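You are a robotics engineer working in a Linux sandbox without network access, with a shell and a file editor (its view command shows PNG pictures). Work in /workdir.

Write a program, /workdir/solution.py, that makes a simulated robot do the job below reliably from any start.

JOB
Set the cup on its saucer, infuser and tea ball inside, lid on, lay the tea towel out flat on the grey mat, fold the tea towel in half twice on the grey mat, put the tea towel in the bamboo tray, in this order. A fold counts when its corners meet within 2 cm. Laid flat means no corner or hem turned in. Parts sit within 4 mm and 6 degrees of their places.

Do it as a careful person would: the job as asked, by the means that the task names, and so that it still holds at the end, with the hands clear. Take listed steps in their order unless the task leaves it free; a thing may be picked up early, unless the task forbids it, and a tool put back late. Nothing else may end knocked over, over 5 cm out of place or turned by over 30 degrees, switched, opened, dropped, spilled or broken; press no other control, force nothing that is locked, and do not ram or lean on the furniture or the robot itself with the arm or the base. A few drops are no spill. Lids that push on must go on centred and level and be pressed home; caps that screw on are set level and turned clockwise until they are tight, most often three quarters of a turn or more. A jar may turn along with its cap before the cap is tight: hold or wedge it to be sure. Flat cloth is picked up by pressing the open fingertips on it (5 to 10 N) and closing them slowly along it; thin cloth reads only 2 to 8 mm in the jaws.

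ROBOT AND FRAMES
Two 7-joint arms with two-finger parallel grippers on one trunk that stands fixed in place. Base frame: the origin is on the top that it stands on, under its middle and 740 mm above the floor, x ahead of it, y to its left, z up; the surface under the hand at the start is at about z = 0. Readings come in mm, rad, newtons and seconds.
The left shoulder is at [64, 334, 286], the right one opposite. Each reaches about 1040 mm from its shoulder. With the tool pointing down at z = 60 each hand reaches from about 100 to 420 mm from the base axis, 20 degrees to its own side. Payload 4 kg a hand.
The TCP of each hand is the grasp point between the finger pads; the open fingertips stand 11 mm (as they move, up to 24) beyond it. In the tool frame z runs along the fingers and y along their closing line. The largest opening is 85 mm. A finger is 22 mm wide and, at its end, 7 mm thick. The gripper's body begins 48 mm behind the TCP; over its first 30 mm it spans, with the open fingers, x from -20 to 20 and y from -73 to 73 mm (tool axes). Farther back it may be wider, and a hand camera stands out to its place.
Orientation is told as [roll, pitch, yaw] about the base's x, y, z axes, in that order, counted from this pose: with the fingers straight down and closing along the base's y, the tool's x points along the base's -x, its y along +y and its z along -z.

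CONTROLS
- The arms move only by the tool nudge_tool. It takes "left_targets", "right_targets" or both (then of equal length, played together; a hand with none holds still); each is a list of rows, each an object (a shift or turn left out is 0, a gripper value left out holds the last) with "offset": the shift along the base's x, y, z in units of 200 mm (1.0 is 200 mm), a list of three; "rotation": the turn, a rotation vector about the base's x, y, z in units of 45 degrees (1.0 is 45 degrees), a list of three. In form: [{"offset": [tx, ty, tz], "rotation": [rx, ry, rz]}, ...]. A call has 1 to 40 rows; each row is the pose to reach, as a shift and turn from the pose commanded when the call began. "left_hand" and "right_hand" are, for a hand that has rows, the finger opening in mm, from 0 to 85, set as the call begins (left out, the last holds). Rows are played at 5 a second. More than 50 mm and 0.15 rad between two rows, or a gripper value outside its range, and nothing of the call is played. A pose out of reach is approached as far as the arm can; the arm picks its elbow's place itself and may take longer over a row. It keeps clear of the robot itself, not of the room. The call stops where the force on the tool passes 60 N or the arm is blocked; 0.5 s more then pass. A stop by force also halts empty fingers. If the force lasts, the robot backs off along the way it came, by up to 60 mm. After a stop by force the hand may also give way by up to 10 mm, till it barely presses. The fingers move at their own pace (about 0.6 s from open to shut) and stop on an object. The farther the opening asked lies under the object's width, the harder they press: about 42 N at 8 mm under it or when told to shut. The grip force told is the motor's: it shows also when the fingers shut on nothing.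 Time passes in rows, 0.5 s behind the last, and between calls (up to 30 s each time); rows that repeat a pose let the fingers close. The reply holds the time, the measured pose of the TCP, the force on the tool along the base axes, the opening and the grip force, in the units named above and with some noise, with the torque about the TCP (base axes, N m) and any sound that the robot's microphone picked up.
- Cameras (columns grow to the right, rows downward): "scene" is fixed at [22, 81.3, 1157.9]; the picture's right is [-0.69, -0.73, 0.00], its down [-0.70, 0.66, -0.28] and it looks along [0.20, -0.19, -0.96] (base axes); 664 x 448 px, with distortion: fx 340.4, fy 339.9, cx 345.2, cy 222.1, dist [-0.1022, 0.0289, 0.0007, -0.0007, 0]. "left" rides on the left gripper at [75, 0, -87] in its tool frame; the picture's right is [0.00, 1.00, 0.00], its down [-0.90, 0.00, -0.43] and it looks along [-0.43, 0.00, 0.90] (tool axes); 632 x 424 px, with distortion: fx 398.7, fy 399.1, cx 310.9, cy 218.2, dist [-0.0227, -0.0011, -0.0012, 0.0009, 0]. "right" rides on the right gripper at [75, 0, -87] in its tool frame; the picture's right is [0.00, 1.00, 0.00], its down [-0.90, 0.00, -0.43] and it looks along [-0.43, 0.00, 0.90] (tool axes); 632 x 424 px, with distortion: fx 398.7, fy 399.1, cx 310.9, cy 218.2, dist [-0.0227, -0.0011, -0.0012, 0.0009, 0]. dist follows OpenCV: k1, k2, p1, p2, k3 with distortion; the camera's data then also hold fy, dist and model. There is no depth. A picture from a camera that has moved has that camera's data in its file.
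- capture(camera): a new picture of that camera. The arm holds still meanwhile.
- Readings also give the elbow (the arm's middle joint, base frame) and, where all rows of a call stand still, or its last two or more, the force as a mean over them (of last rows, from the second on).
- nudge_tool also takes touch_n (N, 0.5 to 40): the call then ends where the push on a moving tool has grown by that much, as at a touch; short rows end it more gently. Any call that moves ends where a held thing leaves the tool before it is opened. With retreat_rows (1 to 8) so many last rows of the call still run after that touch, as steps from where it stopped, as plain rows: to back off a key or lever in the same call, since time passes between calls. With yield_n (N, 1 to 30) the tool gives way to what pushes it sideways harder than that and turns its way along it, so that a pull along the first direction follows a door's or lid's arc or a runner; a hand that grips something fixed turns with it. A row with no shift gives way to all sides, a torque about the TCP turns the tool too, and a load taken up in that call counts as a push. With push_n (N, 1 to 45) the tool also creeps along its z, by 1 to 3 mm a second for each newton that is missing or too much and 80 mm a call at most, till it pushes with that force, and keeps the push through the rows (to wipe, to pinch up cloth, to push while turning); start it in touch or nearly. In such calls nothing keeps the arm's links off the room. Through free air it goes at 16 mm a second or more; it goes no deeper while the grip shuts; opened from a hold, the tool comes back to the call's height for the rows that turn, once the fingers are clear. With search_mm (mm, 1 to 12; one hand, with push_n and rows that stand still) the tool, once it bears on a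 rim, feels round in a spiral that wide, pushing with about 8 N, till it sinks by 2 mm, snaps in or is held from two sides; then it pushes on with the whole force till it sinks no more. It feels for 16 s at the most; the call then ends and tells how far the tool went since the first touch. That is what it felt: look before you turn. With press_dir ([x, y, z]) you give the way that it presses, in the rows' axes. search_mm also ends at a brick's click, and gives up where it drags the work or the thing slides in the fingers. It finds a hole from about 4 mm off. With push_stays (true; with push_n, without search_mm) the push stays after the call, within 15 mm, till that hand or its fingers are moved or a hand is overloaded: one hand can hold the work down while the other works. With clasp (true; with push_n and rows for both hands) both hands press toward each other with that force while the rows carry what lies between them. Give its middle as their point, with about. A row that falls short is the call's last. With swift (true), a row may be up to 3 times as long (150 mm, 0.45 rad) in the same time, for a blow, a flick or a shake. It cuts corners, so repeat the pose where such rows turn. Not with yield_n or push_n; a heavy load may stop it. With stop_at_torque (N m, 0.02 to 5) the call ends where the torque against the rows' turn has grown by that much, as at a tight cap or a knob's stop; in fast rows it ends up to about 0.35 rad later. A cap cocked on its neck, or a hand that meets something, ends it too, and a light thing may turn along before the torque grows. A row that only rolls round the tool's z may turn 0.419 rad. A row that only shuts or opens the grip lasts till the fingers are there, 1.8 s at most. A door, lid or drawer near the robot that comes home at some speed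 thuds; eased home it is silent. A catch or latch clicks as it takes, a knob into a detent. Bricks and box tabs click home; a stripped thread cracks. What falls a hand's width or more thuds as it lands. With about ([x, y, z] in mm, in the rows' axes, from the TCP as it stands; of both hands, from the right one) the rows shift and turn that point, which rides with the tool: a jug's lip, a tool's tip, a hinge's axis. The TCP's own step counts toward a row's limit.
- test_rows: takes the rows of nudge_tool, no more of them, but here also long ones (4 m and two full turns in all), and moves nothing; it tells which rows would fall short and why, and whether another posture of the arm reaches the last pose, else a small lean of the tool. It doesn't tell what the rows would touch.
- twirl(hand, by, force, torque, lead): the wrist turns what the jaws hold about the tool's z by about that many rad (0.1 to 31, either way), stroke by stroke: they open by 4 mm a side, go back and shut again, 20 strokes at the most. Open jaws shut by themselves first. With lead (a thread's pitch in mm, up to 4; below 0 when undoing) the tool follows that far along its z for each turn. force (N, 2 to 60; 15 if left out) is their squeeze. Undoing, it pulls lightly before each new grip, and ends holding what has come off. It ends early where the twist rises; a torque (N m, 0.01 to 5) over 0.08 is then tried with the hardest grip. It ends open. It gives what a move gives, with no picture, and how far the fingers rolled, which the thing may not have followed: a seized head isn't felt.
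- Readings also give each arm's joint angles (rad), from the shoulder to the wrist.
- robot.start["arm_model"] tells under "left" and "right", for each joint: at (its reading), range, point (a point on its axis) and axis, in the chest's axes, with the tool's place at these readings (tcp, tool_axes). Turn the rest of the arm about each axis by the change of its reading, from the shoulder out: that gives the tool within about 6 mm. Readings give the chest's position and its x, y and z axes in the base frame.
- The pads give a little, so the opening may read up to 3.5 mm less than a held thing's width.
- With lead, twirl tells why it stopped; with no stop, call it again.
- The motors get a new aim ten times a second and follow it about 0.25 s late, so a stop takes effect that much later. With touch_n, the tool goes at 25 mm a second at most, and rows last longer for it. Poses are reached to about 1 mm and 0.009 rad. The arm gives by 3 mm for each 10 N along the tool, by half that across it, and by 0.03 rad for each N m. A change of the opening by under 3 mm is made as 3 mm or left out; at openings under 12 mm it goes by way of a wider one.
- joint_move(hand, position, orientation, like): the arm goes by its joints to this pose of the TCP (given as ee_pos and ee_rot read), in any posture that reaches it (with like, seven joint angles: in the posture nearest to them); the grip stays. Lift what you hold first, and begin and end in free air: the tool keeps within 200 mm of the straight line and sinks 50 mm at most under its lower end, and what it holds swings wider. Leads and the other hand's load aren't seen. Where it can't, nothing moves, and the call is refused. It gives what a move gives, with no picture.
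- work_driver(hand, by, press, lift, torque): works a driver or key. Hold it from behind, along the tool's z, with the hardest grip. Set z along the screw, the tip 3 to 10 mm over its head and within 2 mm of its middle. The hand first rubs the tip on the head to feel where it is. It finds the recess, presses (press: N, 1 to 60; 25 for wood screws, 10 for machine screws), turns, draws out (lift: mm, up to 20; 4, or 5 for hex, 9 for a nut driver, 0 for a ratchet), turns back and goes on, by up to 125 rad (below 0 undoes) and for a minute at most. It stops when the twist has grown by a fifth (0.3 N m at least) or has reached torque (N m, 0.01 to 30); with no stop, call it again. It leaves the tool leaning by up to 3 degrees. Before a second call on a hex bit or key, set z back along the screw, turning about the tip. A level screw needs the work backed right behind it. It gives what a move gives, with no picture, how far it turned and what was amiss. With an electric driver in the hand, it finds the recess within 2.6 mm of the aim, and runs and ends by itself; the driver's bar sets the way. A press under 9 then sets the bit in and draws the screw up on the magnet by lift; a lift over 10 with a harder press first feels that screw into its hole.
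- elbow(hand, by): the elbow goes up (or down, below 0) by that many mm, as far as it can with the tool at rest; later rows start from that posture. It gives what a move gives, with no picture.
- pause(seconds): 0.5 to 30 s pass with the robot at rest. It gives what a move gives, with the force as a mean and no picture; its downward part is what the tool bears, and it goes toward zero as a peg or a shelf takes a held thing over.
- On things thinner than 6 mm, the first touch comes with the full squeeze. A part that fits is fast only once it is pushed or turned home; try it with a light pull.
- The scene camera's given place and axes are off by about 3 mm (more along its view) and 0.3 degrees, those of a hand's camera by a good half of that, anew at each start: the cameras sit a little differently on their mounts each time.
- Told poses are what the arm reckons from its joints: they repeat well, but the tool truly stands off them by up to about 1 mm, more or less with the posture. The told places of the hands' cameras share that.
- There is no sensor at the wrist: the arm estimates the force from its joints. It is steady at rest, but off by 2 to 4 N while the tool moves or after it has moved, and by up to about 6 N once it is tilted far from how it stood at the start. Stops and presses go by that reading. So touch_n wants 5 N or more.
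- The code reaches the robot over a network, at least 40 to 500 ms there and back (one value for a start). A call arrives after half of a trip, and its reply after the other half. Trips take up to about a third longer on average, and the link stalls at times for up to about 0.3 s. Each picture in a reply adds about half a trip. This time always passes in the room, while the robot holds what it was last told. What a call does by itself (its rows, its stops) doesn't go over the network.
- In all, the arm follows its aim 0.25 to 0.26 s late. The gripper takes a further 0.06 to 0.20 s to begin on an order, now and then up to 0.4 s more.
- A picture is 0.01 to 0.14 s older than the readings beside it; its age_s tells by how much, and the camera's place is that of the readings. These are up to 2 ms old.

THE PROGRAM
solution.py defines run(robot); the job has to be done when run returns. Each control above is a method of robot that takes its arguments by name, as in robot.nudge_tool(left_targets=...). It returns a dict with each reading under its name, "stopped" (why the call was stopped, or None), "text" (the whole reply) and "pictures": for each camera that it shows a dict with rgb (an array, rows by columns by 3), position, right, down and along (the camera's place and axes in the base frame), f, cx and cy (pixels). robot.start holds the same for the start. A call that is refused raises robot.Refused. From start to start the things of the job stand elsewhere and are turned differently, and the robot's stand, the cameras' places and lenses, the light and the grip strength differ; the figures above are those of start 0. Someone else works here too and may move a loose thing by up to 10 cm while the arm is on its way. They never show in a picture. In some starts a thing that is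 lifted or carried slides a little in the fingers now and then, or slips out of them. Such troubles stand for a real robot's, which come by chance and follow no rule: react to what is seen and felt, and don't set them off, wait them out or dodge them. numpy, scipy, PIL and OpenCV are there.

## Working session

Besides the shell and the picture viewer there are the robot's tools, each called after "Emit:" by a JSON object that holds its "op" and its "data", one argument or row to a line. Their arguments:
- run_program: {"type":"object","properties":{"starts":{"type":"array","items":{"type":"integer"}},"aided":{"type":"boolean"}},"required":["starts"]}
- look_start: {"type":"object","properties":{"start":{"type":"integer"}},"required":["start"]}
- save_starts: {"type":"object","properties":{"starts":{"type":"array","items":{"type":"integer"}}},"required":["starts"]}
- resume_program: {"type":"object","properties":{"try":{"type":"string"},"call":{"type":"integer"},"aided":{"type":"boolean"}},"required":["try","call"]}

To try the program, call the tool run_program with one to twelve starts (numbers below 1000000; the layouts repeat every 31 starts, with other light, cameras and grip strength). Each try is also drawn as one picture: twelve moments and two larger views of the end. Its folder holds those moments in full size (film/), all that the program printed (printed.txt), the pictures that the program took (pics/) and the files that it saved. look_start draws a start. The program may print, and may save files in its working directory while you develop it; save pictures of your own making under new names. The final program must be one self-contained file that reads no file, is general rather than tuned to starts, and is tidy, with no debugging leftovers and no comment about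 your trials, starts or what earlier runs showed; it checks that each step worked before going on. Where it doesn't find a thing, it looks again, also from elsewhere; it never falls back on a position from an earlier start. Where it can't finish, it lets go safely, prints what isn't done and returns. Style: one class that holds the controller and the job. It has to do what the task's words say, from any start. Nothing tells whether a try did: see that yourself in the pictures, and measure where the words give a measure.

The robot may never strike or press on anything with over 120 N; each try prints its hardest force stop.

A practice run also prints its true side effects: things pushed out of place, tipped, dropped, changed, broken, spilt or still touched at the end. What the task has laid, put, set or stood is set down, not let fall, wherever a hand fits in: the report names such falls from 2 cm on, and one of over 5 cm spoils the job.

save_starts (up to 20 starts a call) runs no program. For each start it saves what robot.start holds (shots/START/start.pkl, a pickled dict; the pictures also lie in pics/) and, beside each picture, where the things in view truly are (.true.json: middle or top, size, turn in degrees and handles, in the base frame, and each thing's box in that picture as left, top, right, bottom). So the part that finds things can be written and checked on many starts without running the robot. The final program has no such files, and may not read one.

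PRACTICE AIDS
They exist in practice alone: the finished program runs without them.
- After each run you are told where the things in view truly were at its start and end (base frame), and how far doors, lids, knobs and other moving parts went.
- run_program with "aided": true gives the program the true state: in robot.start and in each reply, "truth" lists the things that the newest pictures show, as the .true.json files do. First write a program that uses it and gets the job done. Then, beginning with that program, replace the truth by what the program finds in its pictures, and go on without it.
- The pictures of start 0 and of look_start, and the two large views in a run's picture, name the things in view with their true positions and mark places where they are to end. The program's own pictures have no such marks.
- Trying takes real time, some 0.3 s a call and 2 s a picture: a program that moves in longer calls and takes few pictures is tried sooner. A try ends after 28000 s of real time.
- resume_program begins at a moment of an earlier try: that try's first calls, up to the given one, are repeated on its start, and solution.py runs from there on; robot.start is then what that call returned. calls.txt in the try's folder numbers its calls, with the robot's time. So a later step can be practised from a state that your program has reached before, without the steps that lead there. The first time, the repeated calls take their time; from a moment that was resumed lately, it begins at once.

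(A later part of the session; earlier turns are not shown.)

```bash
cd /workdir/dev; ls; cat counter; cat xlib2.py; cat x7.py
```

```text
brief.py
brief.sh
cam.py
counter
e1.py
e2.py
e3.py
e4.py
e5.py
ed.py
fake.py
fk.py
flat.py
flatrows.pkl
harness.py
last.sh
lib0.py
lib1.py
lib2.py
mk.sh
o.png
old
p_cloth.py
p_clothvis.py
p_geom.py
p_head.py
p_see.py
p_tea.py
pics.py
s0.png
s12.png
s24.png
sheet.py
show4.py
show6.py
site_truth.py
t_bias.py
t_bias2.py
t_corner.py
t_cov.py
t_flat.py
t_hems.py
t_near.py
t_near2.py
t_off.py
t_off2.py
t_prof.py
t_px.py
t_ring.py
t_sign.py
t_tips.py
tips.npy
truths.pkl
vis.py
vs.py
vs2.py
x1.py
x2.py
x3.py
x4.py
x5.py
x6.py
x7.py
xlib.py
xlib2.py
xx.py
y1.py
y2.py
y3.py
0
def cs(s):
    s.capture('scene'); x=s.things['tea towel']; return [UV(c).round().astype(int).tolist() for c in x['own_corners']],x['lies_open'],x['top_z']
def variant(options):
    f='/workdir/dev/counter'; n=int(open(f).read()); open(f,'w').write(str(n+1)); v=options[n%len(options)]; print('variant',v); return v
def close(s,hand,p,yaw,d=260,pitch=-10):
    o=OTHER[hand]
    s.move({o:s.retire(o)})
    s.move({hand:[s.raised(hand,120),s.view_pose(hand,p,yaw,d,pitch)]},opening=85); s.capture(hand)

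def spread3(s):
    c=np.array(s.things['tea towel']['own_corners']); d=s.gap(c[:,None],c[None]); e=np.linalg.norm(c[:,None]-c[None],axis=-1)
    return 'spread %.0f 3d %.0f'%(d[d<150].max(),e[d<150].max()),[UV(p).round().astype(int).tolist() for p in c]
def greys(s):
    s.truth_site(); s.grey={k:np.array([0.02,-0.05,4.8],np.float32) for k in ('left','right','scene')}
def finish(s,way,yaw):
    t = s.look_at_towel("right", s.tray["centre"], yaw, 370, 14)
    print(spread3(s),s.frame(t)[3],s.things['tea towel']['top_z'],s.outside(s.tray,t['outline']).max())
def to_tray(s, stack, inside=10, W=40, off=0, end=55):
    middle, across, along, size = s.frame(stack)
    back = stack["outline"][np.abs((stack["outline"] - middle) @ along - off) < 20]
    spine = middle + ((back - middle) @ across).min() * across+off*along
    pose = s.pinch_poses("right", spine + inside*across, across, W)
    pose = [p for p in pose if s.heading(p[3])@along<0][0]
    s.pinch({"right": pose}, W); print('w',s.width('right'),cs(s)); s.capture('right')
    way = s.heading(s.azimuth(s.along) + (s.tray["yaw"] - s.azimuth(s.along) + 45) % 90 - 45)
    def course(*places):
        return [s.make_pose("right", s.tray["centre"] + ahead * way - off*np.cross(UP,way)+height * UP, s.azimuth(way) + 90) for ahead, height in places]
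    s.carry({"right": [s.shifted(pose, 100 * UP + 40 * across), s.shifted(pose, 190 * UP + 110 * across)] + course((-220, 190))}, step=30, hold=2); print(cs(s)); s.capture('right')
    s.carry({"right": course((-170, 130), (-70, 110), (end-35, 50), (end, 22), (end, 10))}, step=20); print(cs(s)); s.capture('right')
    s.let_go(["right"], 40)
    finish(s,way,s.azimuth(way) + 90)
def experiment(s):
    greys(s)
    t=s.see_towel(s.capture('right'),s.site_point(-40,70),10)
    f,k=variant([('to_tray',dict(inside=22,W=62)),('to_tray',dict(inside=17,W=52,off=15))]); globals()[f](s,t,**k)
def by_middle(s, stack, turn=0, W=85, du=0, dv=0):
    middle, across, along, size = s.frame(stack)
    d=s.heading(s.azimuth(across)+turn); p=middle+du*across+dv*along
    pose = min(s.pinch_poses("right", p, d, W),key=lambda p:abs(s.twist('right',p)-180))
    s.go({'left':s.rest_pose('left'),'right':s.shifted(pose,150*UP)},opening=W); s.go({'right':s.shifted(pose,12*UP)}); s.holding.add('right')
    s.move({'right': s.shifted(pose, -25 * UP)}, step=5, rigid=True, touch_n=6); s.grip(['right'], 0, hold=1, push_n=8)
    print('w',s.width('right'),cs(s)); s.capture('right')
    a = s.heading(s.azimuth(s.across) + (s.tray["yaw"] - s.azimuth(s.across) + 45) % 90 - 45); yaw=pose[3]+s.wrapped(s.azimuth(a)-s.azimuth(across))
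    goal=np.r_[s.tray['centre']+du*a+dv*np.cross(UP,a),yaw,0,0]
    s.carry({'right':s.shifted(pose,100*UP)},step=20,hold=2); print(cs(s)); s.capture('right')
    s.carry({'right':[s.shifted(goal,100*UP),s.shifted(goal,18*UP)]},step=25)
    s.move({'right':goal},step=4,touch_n=5,rigid=True); print(cs(s)); s.capture('right')
    for w in (30,55,72,W): s.grip(['right'],w,hold=1,push_n=6)
    print(cs(s)); s.let_go(['right'],W)
    finish(s,a,s.azimuth(a) - 90)
def experiment(s):
    greys(s)
    t=s.see_towel(s.capture('right'),s.site_point(-40,70),10)
    f,k=variant([('by_middle',dict()),('by_middle',dict(turn=90))]); globals()[f](s,t,**k)
def by_two(s, stack, W=46, inside=18, near=22, far=38, spread=18):
    middle, across, along, size = s.frame(stack)
    def spine(off):
        back = stack["outline"][np.abs((stack["outline"] - middle) @ along - off) < 12]
        return middle + (((back - middle) @ across).min()+inside) * across+off*along
    yaw=s.azimuth(across)+180; a,b=near-size[1]/2,size[1]/2-far
    right=s.table_pose('right',spine(a),yaw,0); left=s.table_pose('left',spine(b),yaw,-15)
    s.pinch({'right':right},W); print('w',s.width('right'),cs(s)); s.capture('right')
    right=s.pose('right')+[0,0,8,0,0,-25]; s.go({'right':right},rigid=True); print('room',s.between_hands((left,right),W))
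    s.pinch({'left':left},W); print('w',s.width('left'),cs(s)); s.capture('left')
    way = s.heading(s.azimuth(-s.along) + (s.tray["yaw"] - s.azimuth(-s.along) + 45) % 90 - 45)
    def pair(c,way,pitch,half=(b-a-W+6)/2):
        side=np.cross(UP,way); y=yaw+s.wrapped(s.azimuth(way)-yaw)
        return {'left':np.r_[c-half*side,y,pitch,spread],'right':np.r_[c+half*side,y,pitch,-spread]}
    c=(s.pose('left')[:3]+s.pose('right')[:3])/2; half=s.gap(s.pose('left'),s.pose('right'))/2; print('half',half)
    def path(*ps): return {h:[pair(*p,half=half)[h] for p in ps] for h in HANDS}
    T=s.tray['centre']; off=(a+b)/2*-np.cross(UP,way)
    s.carry(path((c+90*UP+30*across,-across,-15),(c+185*UP+110*across,-across,-15)),step=25,hold=2); print(cs(s)); s.capture('left')
    mid=s.heading(s.azimuth(way)-45)
    s.carry(path(((c+T)/2+100*across+195*UP,mid,-15),(T+off-70*way+195*UP,way,-15)),step=30,hold=3); print(cs(s)); s.capture('left')
    s.carry(path(*[(T+off+d*way+z*UP,way,p) for d,z,p in ((-65,150,-15),(-40,118,-15),(20,75,-15),(58,25,-15),(62,10,-15))]),step=18); print(cs(s)); s.capture('left')
    s.let_go(HANDS,36)
    finish(s,way,225)
def experiment(s):
    greys(s)
    t=s.see_towel(s.capture('right'),s.site_point(-40,70),10)
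    f,k=variant([('by_two',dict())]); globals()[f](s,t,**k)
def slide(s,stack,goal,turn):
    middle, across, along, size = s.frame(stack)
    pose=s.table_pose('right',middle,s.azimuth(across)+180,0)
    s.go({'left':s.rest_pose('left'),'right':s.shifted(pose,150*UP)},opening=85); s.go({'right':s.shifted(pose,5*UP)}); s.holding.add('right')
    s.move({'right': s.shifted(pose, -25 * UP)}, step=5, rigid=True, touch_n=5); p=s.pose('right')
    print(s.move({'right':[p+[0,0,0,turn,0,0],np.r_[goal[:2],p[2],p[3]+turn,0,0]]},step=20,rigid=True,push_n=5)); print(cs(s)); s.capture('right')
    s.holding.clear(); s.go({'right':s.raised('right',60)})
def tow(s, stack, inside=7, W=32, z=48, end=70):
    middle, across, along, size = s.frame(stack)
    back = stack["outline"][np.abs((stack["outline"] - middle) @ along) < 20]
    spine = middle + ((back - middle) @ across).max() * across
    pose = [p for p in s.pinch_poses("right", spine - inside*across, across, W) if s.heading(p[3])@along<0][0]
    s.pinch({"right": pose}, W); print('w',s.width('right'),cs(s)); s.capture('right')
    way = s.heading(s.azimuth(s.across) + (s.tray["yaw"] - s.azimuth(s.across) + 45) % 90 - 45)
    def course(*places):
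        return [s.make_pose("right", s.tray["centre"] + ahead * way + height * UP, s.azimuth(way) - 90) for ahead, height in places]
    s.carry({"right": course((-140, z), (-70, z))}, step=15); print(cs(s)); s.capture('right')
    s.carry({"right": course((-10, 25), (end, 12))}, step=15); print(cs(s)); s.capture('right')
    s.let_go(["right"], 26)
    finish(s,way,s.azimuth(way) - 90)
def experiment(s):
    greys(s)
    t=s.see_towel(s.capture('right'),s.site_point(-40,70),10)
    goal=s.tray['centre']-250*s.across; slide(s,t,goal,180)
    t=s.look_at_towel('right',goal,225,380,10)
    tow(s,t)
def tow_apex(s, stack, inside=14, W=46, z=48):
    a = s.heading(s.azimuth(s.across) + (s.tray["yaw"] - s.azimuth(s.across) + 45) % 90 - 45); b=np.cross(UP,a); way=s.unit(150*a+180*b)
    goal=s.tray['centre']-300*way
    middle, across, along, size = s.frame(stack)
    pose=s.table_pose('right',middle,s.azimuth(across)+180,0)
    s.go({'right':s.shifted(pose,100*UP)},opening=85); s.go({'right':s.shifted(pose,5*UP)}); s.holding.add('right')
    s.move({'right': s.shifted(pose, -25 * UP)}, step=5, rigid=True, touch_n=5); p=s.pose('right')
    mid=middle+((goal-middle)@b)*b
    print(s.move({'right':[np.r_[q[:2],p[2],s.azimuth(a)+180,0,0] for q in (mid+30*a,goal)]},step=25,push_n=5)); print(cs(s))
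    s.holding.clear(); s.go({'right':s.raised('right',60)})
    stack=s.look_at_towel('right',goal,225,380,8)
    apex=stack['outline'][np.argmax(stack['outline']@way)]
    pose = min(s.pinch_poses("right", apex - inside*way, way, W),key=lambda p:abs(s.twist('right',p)-200))
    s.pinch({"right": pose}, W); print('w',s.width('right'),cs(s)); s.capture('right')
    def course(*places):
        return [np.r_[s.tray["centre"] + ahead * way + height * UP, pose[3],0,0] for ahead, height in places]
    s.carry({"right": course((-180, z), (-70, z))}, step=15); print(cs(s)); s.capture('right')
    s.carry({"right": course((20, 35), (100, 14))}, step=15); print(cs(s)); s.capture('right')
    s.let_go(["right"], 26)
    finish(s,a,s.azimuth(a) - 90)
def experiment(s):
    greys(s)
    t=s.see_towel(s.capture('right'),s.site_point(40,70),10)
    f,k=variant([('tow',dict(inside=12,W=44)),('tow_apex',dict())]); globals()[f](s,t,**k)
```

```bash
cd /workdir/dev; wc -l p_*.py harness.py; cat p_head.py p_geom.py
```

```text
  387 p_cloth.py
   89 p_clothvis.py
  319 p_geom.py
   82 p_head.py
  123 p_see.py
  143 p_tea.py
   88 harness.py
 1231 total
"""Assemble a tea cup on its saucer, then spread, fold and put away a tea towel.

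Lengths are in mm and angles in degrees, in the robot's base frame. A hand's pose
is the vector [x, y, z, yaw, pitch, roll] of its shut fingertips: pitch leans the
fingers toward the azimuth yaw (away from the hand camera) and roll leans them
along their closing line.
"""
from itertools import permutations, product

import cv2
import numpy as np
from scipy.spatial.transform import Rotation

HANDS = ("left", "right")
OTHER = {"left": "right", "right": "left"}
UP = np.array([0.0, 0.0, 1.0])

# The robot.
TOOL_DOWN = np.diag([-1.0, 1.0, -1.0])
TIP = 24.0                      # shut fingertips beyond the TCP
WRIST = 334.0                   # wrist joint behind the fingertips
UPPER_ARM, FOREARM = 421.0, 314.0
CAMERA_PLACE = np.array([75.0, 0.0, -87.0 - TIP])
CAMERA_AXIS = np.array([-0.43, 0.0, 0.903])
OPEN = 85.0
REST = {"left": np.array([430.0, 225.0, 240.0]), "right": np.array([490.0, -535.0, 300.0])}

# Where both hands reach well, and the views that cover the table round it: hand, point, yaw, distance, pitch.
WORK = np.array([350.0, -200.0, 0.0])
VIEWS = (("left", (350, -200, 0), 135, 570, -20), ("right", (545, -430, 0), 180, 530, -12),
         ("left", (140, 30, 20), 165, 440, -12))
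ELSEWHERE = np.array([[0, 0, 0], [70, 60, 0], [40, -90, 0]])

# A hue is log(R/G), log(B/G) against the mat's grey.
GREY, BAMBOO = (0.0, 0.0), (0.12, -0.39)

# The tea set; heights count from each part's foot. An edge is a ring (radius, height, rounding), with
# the rounding negative where it faces inward. "grip" is how high the fingertips go and what width they
# meet; "seat" is what the part goes on, how high its foot then is, and how much higher is a miss.
PARTS = {
    "saucer": {"radius": 52, "height": 15, "hue": (0.33, -0.08), "bright": 0, "edges": [(50.8, 12.0, 1.0)]},
    "cup": {"radius": 30, "height": 70, "hue": (-0.15, -0.04), "bright": 1,
            "edges": [(27.7, 68.7, 2.1), (26.5, 69.3, -0.5), (19.5, 19.3, 10.0)],
            "grip": (36, 60), "seat": ("saucer", 5, 2.5)},
    "infuser": {"radius": 30, "height": 49, "hue": GREY, "bright": 1,
                "edges": [(28.5, 48.3, 1.0), (22.7, 48.4, -1.0), (19.4, 2.5, 4.0)],
                "grip": (35, 58), "seat": ("cup", 32, 4)},
    "ball": {"radius": 13, "height": 24, "hue": (-0.05, -0.32), "bright": 0, "edges": [(0.0, 12.3, 12.6)],
             "grip": (7, 24), "seat": ("infuser", 5, None)},
    "lid": {"radius": 30, "height": 30, "hue": (-0.14, -0.02), "bright": 1, "edges": [(27.8, 9.0, 2.2)],
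            "grip": (16, 16), "seat": ("infuser", 42, 4)},
}

# The towel: its sides, and where along a side the first white stripe runs.
LONG, SHORT = 360.0, 300.0
STRIPE = 0.08
SURE = 0.6                      # stripe score from which a tip is taken for a corner
ROUNDS = 16                     # lays of the towel at the most, to get it flat
PINCH = 37.0                    # opening for a pinch


class Trouble(Exception):
    """A step did not work out."""


class TeaService:
    """The controller and the job."""

    def __init__(self, robot):
        self.robot = robot
        self.state = robot.start
        self.shoulder = {"left": np.array([60.0, 330.0, 286.0]), "right": np.array([60.0, -330.0, 286.0])}
        self.holding = set()
        self.grey = {}
        self.fixtures = [self.post([0, 0], 50, 160), self.post([0, 0], 25, 1000), self.post(self.shoulder["right"], 82, 700)]
        self.feet, self.stacked = {}, []
        self.mat = self.tea_tray = self.tray = self.site = self.across = self.along = None
        self.random = np.random.default_rng(0)

    @staticmethod
    def note(trouble):
        print(f"Trying again: {trouble}.")

    # ------------------------------------------------------------------ geometry

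    @staticmethod
    def azimuth(d):
        return np.degrees(np.arctan2(d[1], d[0]))

    @staticmethod
    def heading(angle):
        return np.array([np.cos(np.radians(angle)), np.sin(np.radians(angle)), 0.0])

    @staticmethod
    def wrapped(angle):
        return (angle + 180) % 360 - 180

    @staticmethod
    def unit(d):
        return d / max(np.linalg.norm(d), 1e-9)

    @staticmethod
    def cross(a, b):
        return a[..., 0] * b[..., 1] - a[..., 1] * b[..., 0]

    @staticmethod
    def gap(a, b):
        """Distance seen from above."""
        return np.hypot(a[..., 0] - b[..., 0], a[..., 1] - b[..., 1])

    @staticmethod
    def axes(pose):
        """The tool's axes, as columns."""
        turn = Rotation.from_euler("z", pose[3], degrees=True)
        lean = Rotation.from_rotvec([pose[5], -pose[4], 0.0], degrees=True)
        return (turn * lean).as_matrix() @ TOOL_DOWN

    @staticmethod
    def fingers(pose):
        """The direction in which the fingers point, for one pose or many."""
        yaw, pitch, roll = np.radians(pose[..., 3]), np.radians(pose[..., 4]), np.radians(pose[..., 5])
        lean = np.hypot(pitch, roll)
        k = np.sinc(lean / np.pi)
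        return np.stack([k * (pitch * np.cos(yaw) - roll * np.sin(yaw)),
                         k * (pitch * np.sin(yaw) + roll * np.cos(yaw)), -np.cos(lean)], -1)

    def bearing(self, hand, point):
        return self.azimuth(point[:3] - self.shoulder[hand])

    def twist(self, hand, pose):
        """Yaw counted from the arm's own direction; the wrist has its stops at 0 and 360."""
        return pose[3] - self.bearing(hand, pose)

    def make_pose(self, hand, point, yaw, pitch=0.0, roll=0.0):
        bearing = self.bearing(hand, point)
        return np.array([*point[:3], bearing + (yaw - bearing) % 360, pitch, roll])

    def in_reach(self, hand, pose):
        """Whether elbow and wrist stay inside their ranges, for one pose or many."""
        along = self.fingers(pose)
        wrist = pose[..., :3] - WRIST * along - self.shoulder[hand]
        span, out = np.linalg.norm(wrist, axis=-1), np.hypot(wrist[..., 0], wrist[..., 1])
        bend = np.arccos(np.clip((FOREARM ** 2 + span ** 2 - UPPER_ARM ** 2) / (2 * FOREARM * span), -1, 1))
        slope = np.arctan2(wrist[..., 2], out) - bend
        outward = (wrist[..., :2] * along[..., :2]).sum(-1) / out
        straightness = outward * np.cos(slope) + along[..., 2] * np.sin(slope)
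        return (span > 266) & (span < 710) & (straightness > np.cos(np.radians(108)))

    def eased(self, hand, pose):
        """The pose, turned and leaned as little as it takes to bring it into reach."""
        pose = pose.copy()
        pose[3] = self.bearing(hand, pose) + np.clip(self.twist(hand, pose), 22, 338)
        outward = self.heading(-self.twist(hand, pose))[:2]
        leans = np.arange(0, 80, 0.5)
        tries = np.tile(pose, (2 * len(leans), 1))
        tries[:, 4:] += np.stack([leans, -leans], 1).reshape(-1, 1) * outward
        return tries[np.argmax(self.in_reach(hand, tries))]

    @staticmethod
    def shifted(pose, shift):
        return pose + np.r_[shift, 0.0, 0.0, 0.0]

    # -------------------------------------------------------------------- motion

    def command(self, name, **arguments):
        reply = getattr(self.robot, name)(**arguments)
        if "left_ee_pos" in reply:
            self.state = reply
        return reply

    def pose(self, hand):
        turn = Rotation.from_euler("xyz", self.state[hand + "_ee_rot"])
        x, y, z, w = turn.as_quat()
        yaw = 2 * np.degrees(np.arctan2(z, w))
        lean = (Rotation.from_euler("z", -yaw, degrees=True) * turn).as_rotvec(degrees=True)
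        tip = np.array(self.state[hand + "_ee_pos"]) - TIP * turn.apply(UP)
        return self.make_pose(hand, tip, yaw, -lean[1], lean[0])

    def width(self, hand):
        return self.state[hand + "_gripper_width"]

    def rows_through(self, paths, step, rigid):
        """Poses, one for each row and hand, that lead through the given waypoints in step."""
        rows = {hand: [self.pose(hand)] for hand in paths}
        for leg in range(max(len(path) for path in paths.values())):
            ends = {hand: path[min(leg, len(path) - 1)] for hand, path in paths.items()}
            if not rigid:
                ends = {hand: self.eased(hand, end) for hand, end in ends.items()}
            count = 1
            while True:
                pieces, worst = {}, 0.0
                for hand, end in ends.items():
                    piece = list(np.linspace(rows[hand][-1], end, count + 1))
                    if not rigid:
                        piece[1:-1] = [self.eased(hand, pose) for pose in piece[1:-1]]
                    change = np.diff(piece, axis=0)
                    tcp = np.array(piece)[:, :3] - TIP * self.fingers(np.array(piece))
                    turn = np.hypot(np.abs(change[:, 3]), np.linalg.norm(change[:, 4:], axis=1))
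                    worst = max(worst, np.linalg.norm(np.diff(tcp, axis=0), axis=1).max() / step, turn.max() / 7.8)
                    pieces[hand] = piece[1:]
                if worst <= 1:
                    break
                if count > 150:
                    raise Trouble("no smooth way for the arm")
                count = max(count + 1, int(count * min(worst, 8)))
            for hand, piece in pieces.items():
                rows[hand] += piece
        return rows

    def move(self, paths, step=47.0, opening=None, hold=0, rigid=False, **options):
        """Lead each hand through its waypoints. Returns why the move was stopped, if it was.

        Unless rigid is set, a hand may lean a little to keep within reach.
        """
        paths = {hand: list(np.atleast_2d(path)) for hand, path in paths.items()}
        rows = {hand: poses + poses[-1:] * hold for hand, poses in self.rows_through(paths, step, rigid).items()}
        for first in range(0, max(len(poses) for poses in rows.values()) - 1, 40):
            arguments, goals = dict(options), {}
            for hand, poses in rows.items():
                frames = [self.axes(pose) for pose in poses[first:first + 41]]
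                tcps = [pose[:3] - TIP * frame[:, 2] for pose, frame in zip(poses[first:], frames)]
                arguments[hand + "_targets"] = [
                    {"offset": ((tcp - tcps[0]) / 200).tolist(),
                     "rotation": (Rotation.from_matrix(frame @ frames[0].T).as_rotvec(degrees=True) / 45).tolist()}
                    for tcp, frame in zip(tcps[1:], frames[1:])]
                goals[hand] = poses[first + len(frames) - 1]
                if opening is not None:
                    arguments[hand + "_hand"] = float(opening)
            stopped = self.command("nudge_tool", **arguments)["stopped"]
            if stopped:
                return stopped
            if "push_n" not in options and any(
                    np.linalg.norm(self.pose(hand)[:3] - goal[:3]) > 12 for hand, goal in goals.items()):
                return "fell short"
        return None

    def go(self, paths, **options):
        """A move that has to arrive."""
        stopped = self.move(paths, **options)
        if stopped:
            raise Trouble(stopped)

    def grip(self, hands, opening, **options):
        self.move({hand: self.pose(hand) for hand in hands}, opening=opening, rigid=True, **options)

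    def raised(self, hand, height):
        """The hand's present pose, but at least that high."""
        pose = self.pose(hand)
        pose[2] = max(pose[2], height)
        return pose

    def straighten(self, hand):
        """Bring a wandering elbow back above the line from shoulder to wrist."""
        joints = self.state[hand + "_joint angles"]
        if abs(joints[2]) < 0.7:
            return
        pose, mirror = self.pose(hand), 1 if hand == "right" else -1
        like = [mirror * np.radians(self.bearing(hand, pose)), 0.45, 0.0, 1.35, 0.0, 1.35,
                mirror * np.radians(self.twist(hand, pose) - 180)]
        try:
            self.command("joint_move", hand=hand, position=self.state[hand + "_ee_pos"],
                         orientation=self.state[hand + "_ee_rot"], like=like)
        except self.robot.Refused:
            self.command("elbow", hand=hand, by=200)

    # ------------------------------------------------------------- keeping clear

    def hand_shape(self, pose, opening):
        """Centres and radii of balls that cover the fingers, the camera and the wrist."""
        half = opening / 2
        paired = ((0, half + 3, -12, 12), (0, half + 8, -34, 14), (0, half / 2 + 34, -64, 21),
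                  (0, 42, -98, 30), (78, 30, -115, 28))
        balls = np.array([[x, side * y, z, radius] for x, y, z, radius in paired for side in (1, -1)]
                         + [[0, 0, -back, 48] for back in (160, 220, 280, WRIST)])
        return pose[:3] + balls[:, :3] @ self.axes(pose).T, balls[:, 3]

    def outside(self, thing, points):
        """How far points lie outside a thing's footprint, a rectangle with rounded corners."""
        offset = points - thing["centre"]
        local = np.stack([offset @ self.heading(thing["yaw"] + turn) for turn in (0, 90)], -1)
        excess = np.abs(local) - thing["half"] + thing["rounding"]
        return np.linalg.norm(np.maximum(excess, 0), axis=-1) + np.minimum(excess.max(-1), 0) - thing["rounding"]

    def clearance(self, pose, opening, things):
        """The least distance between a hand and any of the things."""
        centres, radii = self.hand_shape(pose, opening)
        return min((np.hypot(np.maximum(self.outside(thing, centres), 0),
                             np.maximum(centres[:, 2] - thing["top"], 0)) - radii).min() for thing in things)

    def between_hands(self, poses, opening):
        (first, radii), (second, others) = (self.hand_shape(pose, opening) for pose in poses)
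        return (np.linalg.norm(first[:, None] - second, axis=-1) - radii[:, None] - others).min()

    def cleared(self, hand, pose, opening):
        """The pose, leaned as little as it takes to keep the hand off the things around."""
        for lean in range(0, 36, 7):
            tries = [pose + np.r_[0, 0, 0, 0, lean * self.heading(way)[:2]] for way in range(0, 360, 45)]
            room = [self.clearance(one, opening, self.obstacles()) if self.in_reach(hand, one) else -1 for one in tries]
            if max(room) > 3:
                return tries[np.argmax(room)]
        return pose

    @staticmethod
    def block(centre, yaw, half, rounding, top):
        return {"centre": np.r_[centre[:2], 0.0], "yaw": yaw, "half": np.array(half), "rounding": rounding, "top": top}

    def post(self, centre, radius, top):
        return self.block(centre, 0.0, radius, radius, top)

    def obstacles(self, but=None):
        """What the hands have to keep off, as far as it has been seen."""
        parts = [self.post(foot, PARTS[name]["radius"], foot[2] + PARTS[name]["height"])
                 for name, foot in self.feet.items() if name != but]
        return self.fixtures + parts + [tray for tray in (self.tea_tray, self.tray) if tray]

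    def rest_pose(self, hand):
        """Where a hand waits, out of the other's way and sight."""
        return self.make_pose(hand, REST[hand], self.bearing(hand, REST[hand]) + 180)

    def way_up(self, hand):
        """A pose above the hand's present one; the left hand also draws away from the right arm's base."""
        away = self.pose(hand)[:3] - self.shoulder["right"]
        room = max(0, 220 - np.hypot(*away[:2])) if hand == "left" else 0
        return self.shifted(self.raised(hand, 160), room * self.unit(away * [1, 1, 0]))

    def retire(self, hand):
        return [self.way_up(hand), self.rest_pose(hand)]

    # ------------------------------------------------------------------- cameras

    def capture(self, camera):
        """A new picture, with a mask of what it shows of the room: all but the fingers."""
        picture = dict(self.command("capture", camera=camera)["pictures"][camera])
        picture["seen"] = np.pad(np.ones(np.array(picture["rgb"].shape[:2]) - 4, np.float32), 2)
        if camera in HANDS:
            pose, inner = self.pose(camera), self.width(camera) / 2 - 1
            tips = -13 * (self.width(camera) / OPEN) ** 3 + 2
            finger = np.array([[x, y, z] for x in (-13, 13)
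                               for y, z in ((inner, tips), (inner + 11, tips), (inner, -65), (inner + 55, -65))])
            for side in (1, -1):
                outline = self.project(picture, pose[:3] + (finger * [1, side, 1]) @ self.axes(pose).T)
                cv2.fillConvexPoly(picture["seen"], cv2.convexHull(outline.astype(np.int32)), 0)
        red, green, blue = cv2.split(np.log(cv2.GaussianBlur(picture["rgb"].astype(np.float32), (0, 0), 0.7) + 8))
        picture["tones"] = cv2.merge([red - green, blue - green, green])
        if camera not in self.grey:
            tones, seen, _ = self.top_view(picture, "tones", WORK, 180, 3)
            self.grey[camera] = np.median(tones[seen], 0)
        picture["grey"] = self.grey[camera]
        picture["tones"] -= picture["grey"]
        return picture

    @staticmethod
    def project(picture, points):
        """Pixel places of points of the base frame."""
        ray = points - picture["position"]
        depth = np.maximum(ray @ picture["along"], 1e-3)
        x = np.clip(ray @ picture["right"] / depth, -1.5, 1.5)
        y = np.clip(ray @ picture["down"] / depth, -1.5, 1.5)
        k1, k2, p1, p2, k3 = picture.get("dist", np.zeros(5))
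        r2 = x * x + y * y
        radial = 1 + r2 * (k1 + r2 * (k2 + r2 * k3))
        column = picture["f"] * (x * radial + 2 * p1 * x * y + p2 * (r2 + 2 * x * x)) + picture["cx"]
        row = picture.get("fy", picture["f"]) * (y * radial + p1 * (r2 + 2 * y * y) + 2 * p2 * x * y) + picture["cy"]
        return np.stack([column, row], -1)

    @staticmethod
    def sample(image, places):
        places = places.astype(np.float32)
        return cv2.remap(image, places[..., 0], places[..., 1], cv2.INTER_LINEAR)

    def top_view(self, picture, layer, centre, half, scale=1.0):
        """The level plane through centre, as seen from above, and which part of it the picture shows.

        Returns the image, the mask and the place of the image's first pixel; columns run along x
        and rows along y, scale mm each.
        """
        origin = np.asarray(centre, float) - [half, half, 0]
        count = int(2 * half / scale)
        x, y = np.meshgrid(*[np.arange(0, count + 4, 4) * scale] * 2)
        coarse = self.project(picture, origin + np.stack([x, y, 0 * x], -1)).astype(np.float32)
        pixels = self.sample(coarse, np.stack(np.meshgrid(*[np.arange(count) / 4] * 2), -1))
        return self.sample(picture[layer], pixels), self.sample(picture["seen"], pixels) > 0.5, origin

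    def view_pose(self, hand, point, yaw, distance, pitch):
        """A pose from which the point shows in the middle of the picture's unhidden part."""
        pose = self.make_pose(hand, point, yaw, pitch)
        sight = self.unit(CAMERA_AXIS + [0.06, 0.0, 0.03])
        for _ in range(8):
            pose[:3] = point - self.axes(pose) @ (CAMERA_PLACE + distance * sight)
            pose = self.eased(hand, pose)
        return pose

    def look(self, hand, point, yaw, distance, pitch=-12):
        """A picture of the point from one hand, while the other hand waits or keeps its hold."""
        goals = {hand: self.view_pose(hand, point, yaw, distance, pitch)}
        if OTHER[hand] not in self.holding:
            goals[OTHER[hand]] = self.rest_pose(OTHER[hand])
        if min(self.pose(free)[2] for free in goals) < 150:
            self.move({free: self.way_up(free) for free in goals})
        self.move(goals, opening=OPEN)
        return self.capture(hand)
```

Emit:
{"op": "resume_program", "data": {
  "try": "077_start1",
  "call": 115,
  "aided": true
}}

```text
start 1: the program ran to its end; ended at 284 s after 18 calls; force stops 0; side effects: none; picture: runs/078_start1/film.png
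truly, at the start (base frame, mm): wooden saucer middle [117.0, -133.0, 8.0], turned -60.0 degrees; tall tea cup middle [160.0, 39.0, 39.0], turned 42.0 degrees; tea infuser middle [99.0, 108.0, 29.0], turned 42.0 degrees; tea ball middle [170.0, 171.0, 16.0], turned 42.0 degrees; tea cup lid middle [231.0, 103.0, 19.0], turned 42.0 degrees; tea towel middle [531.0, -667.0, 18.0], its own corners [[549.0, -780.0, 1.0], [497.0, -696.0, 3.0], [507.0, -511.0, 1.0], [498.0, -713.0, 6.0]], 20% lying open; grey mat top [300.0, -223.0, 0.0], turned 135.0 degrees; towel basket top [629.0, -344.0, 4.0], turned 134.0 degrees; bamboo tray middle [629.0, -344.0, 14.0], turned 134.0 degrees
truly, at the end (base frame, mm): wooden saucer middle [117.0, -133.0, 8.0], turned -60.0 degrees; tall tea cup middle [160.0, 39.0, 39.0], turned 42.0 degrees; tea infuser middle [99.0, 108.0, 29.0], turned 42.0 degrees; tea ball middle [170.0, 171.0, 16.0], turned 42.0 degrees; tea cup lid middle [231.0, 103.0, 19.0], turned 42.0 degrees; tea towel middle [633.0, -351.0, 8.0], its own corners [[523.0, -351.0, 6.0], [531.0, -366.0, 10.0], [521.0, -349.0, 15.0], [521.0, -350.0, 7.0]], 26% lying open; grey mat top [300.0, -223.0, 0.0], turned 135.0 degrees; towel basket top [629.0, -344.0, 4.0], turned 134.0 degrees; bamboo tray middle [629.0, -344.0, 14.0], turned 134.0 degrees; black tray middle [164.0, 103.0, 7.0], turned 132.0 degrees
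variant ('tow', {'inside': 12, 'W': 44})
w 10.4 ([[373, 123, 1], [378, 124, 6], [365, 127, 10], [368, 125, 3]], 0.25, 19.0)
([[490, 120, 1], [503, 117, 4], [482, 122, 6], [486, 121, 2]], 0.24, 58.0)
([[618, 122, 6], [634, 117, 11], [616, 122, 15], [617, 122, 7]], 0.26, 28.0)
('spread 20 3d 20', [[618, 122, 6], [634, 117, 10], [615, 122, 15], [616, 121, 7]]) [149.9 178. ] 26.0 -24.723915358607243
```

Emit:
{"op": "resume_program", "data": {
  "try": "077_start1",
  "call": 115,
  "aided": true
}}

```text
start 1: the program ran to its end; ended at 302 s after 27 calls; force stops 0; side effects: none; picture: runs/079_start1/film.png
truly, at the start (base frame, mm): wooden saucer middle [117.0, -133.0, 8.0], turned -60.0 degrees; tall tea cup middle [160.0, 39.0, 39.0], turned 42.0 degrees; tea infuser middle [99.0, 108.0, 29.0], turned 42.0 degrees; tea ball middle [170.0, 171.0, 16.0], turned 42.0 degrees; tea cup lid middle [231.0, 103.0, 19.0], turned 42.0 degrees; tea towel middle [531.0, -667.0, 18.0], its own corners [[549.0, -780.0, 1.0], [497.0, -696.0, 3.0], [507.0, -511.0, 1.0], [498.0, -713.0, 6.0]], 20% lying open; grey mat top [300.0, -223.0, 0.0], turned 135.0 degrees; towel basket top [629.0, -344.0, 4.0], turned 134.0 degrees; bamboo tray middle [629.0, -344.0, 14.0], turned 134.0 degrees
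truly, at the end (base frame, mm): wooden saucer middle [117.0, -133.0, 8.0], turned -60.0 degrees; tall tea cup middle [160.0, 39.0, 39.0], turned 42.0 degrees; tea infuser middle [99.0, 108.0, 29.0], turned 42.0 degrees; tea ball middle [170.0, 171.0, 16.0], turned 42.0 degrees; tea cup lid middle [231.0, 103.0, 19.0], turned 42.0 degrees; tea towel middle [639.0, -360.0, 10.0], its own corners [[531.0, -393.0, 6.0], [543.0, -377.0, 11.0], [535.0, -371.0, 14.0], [529.0, -385.0, 10.0]], 26% lying open; grey mat top [300.0, -223.0, 0.0], turned 135.0 degrees; towel basket top [629.0, -344.0, 4.0], turned 134.0 degrees; bamboo tray middle [629.0, -344.0, 14.0], turned 134.0 degrees; black tray middle [164.0, 103.0, 7.0], turned 132.0 degrees
variant ('tow_apex', {})
None
([[421, -116, 1], [424, -115, 6], [413, -113, 10], [416, -115, 3]], 0.27, 15.0)
w 2.4 ([[440, -106, 2], [443, -105, 6], [431, -103, 10], [435, -105, 3]], 0.26, 23.0)
([[543, -11, 2], [546, -6, 6], [534, -5, 9], [538, -11, 3]], 0.23, 56.0)
([[653, 98, 6], [650, 120, 11], [640, 118, 14], [646, 104, 11]], 0.26, 26.0)
('spread 22 3d 24', [[653, 98, 6], [651, 117, 11], [641, 116, 14], [646, 102, 10]]) [153.9 185.3] 30.0 -13.46008692641199
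```

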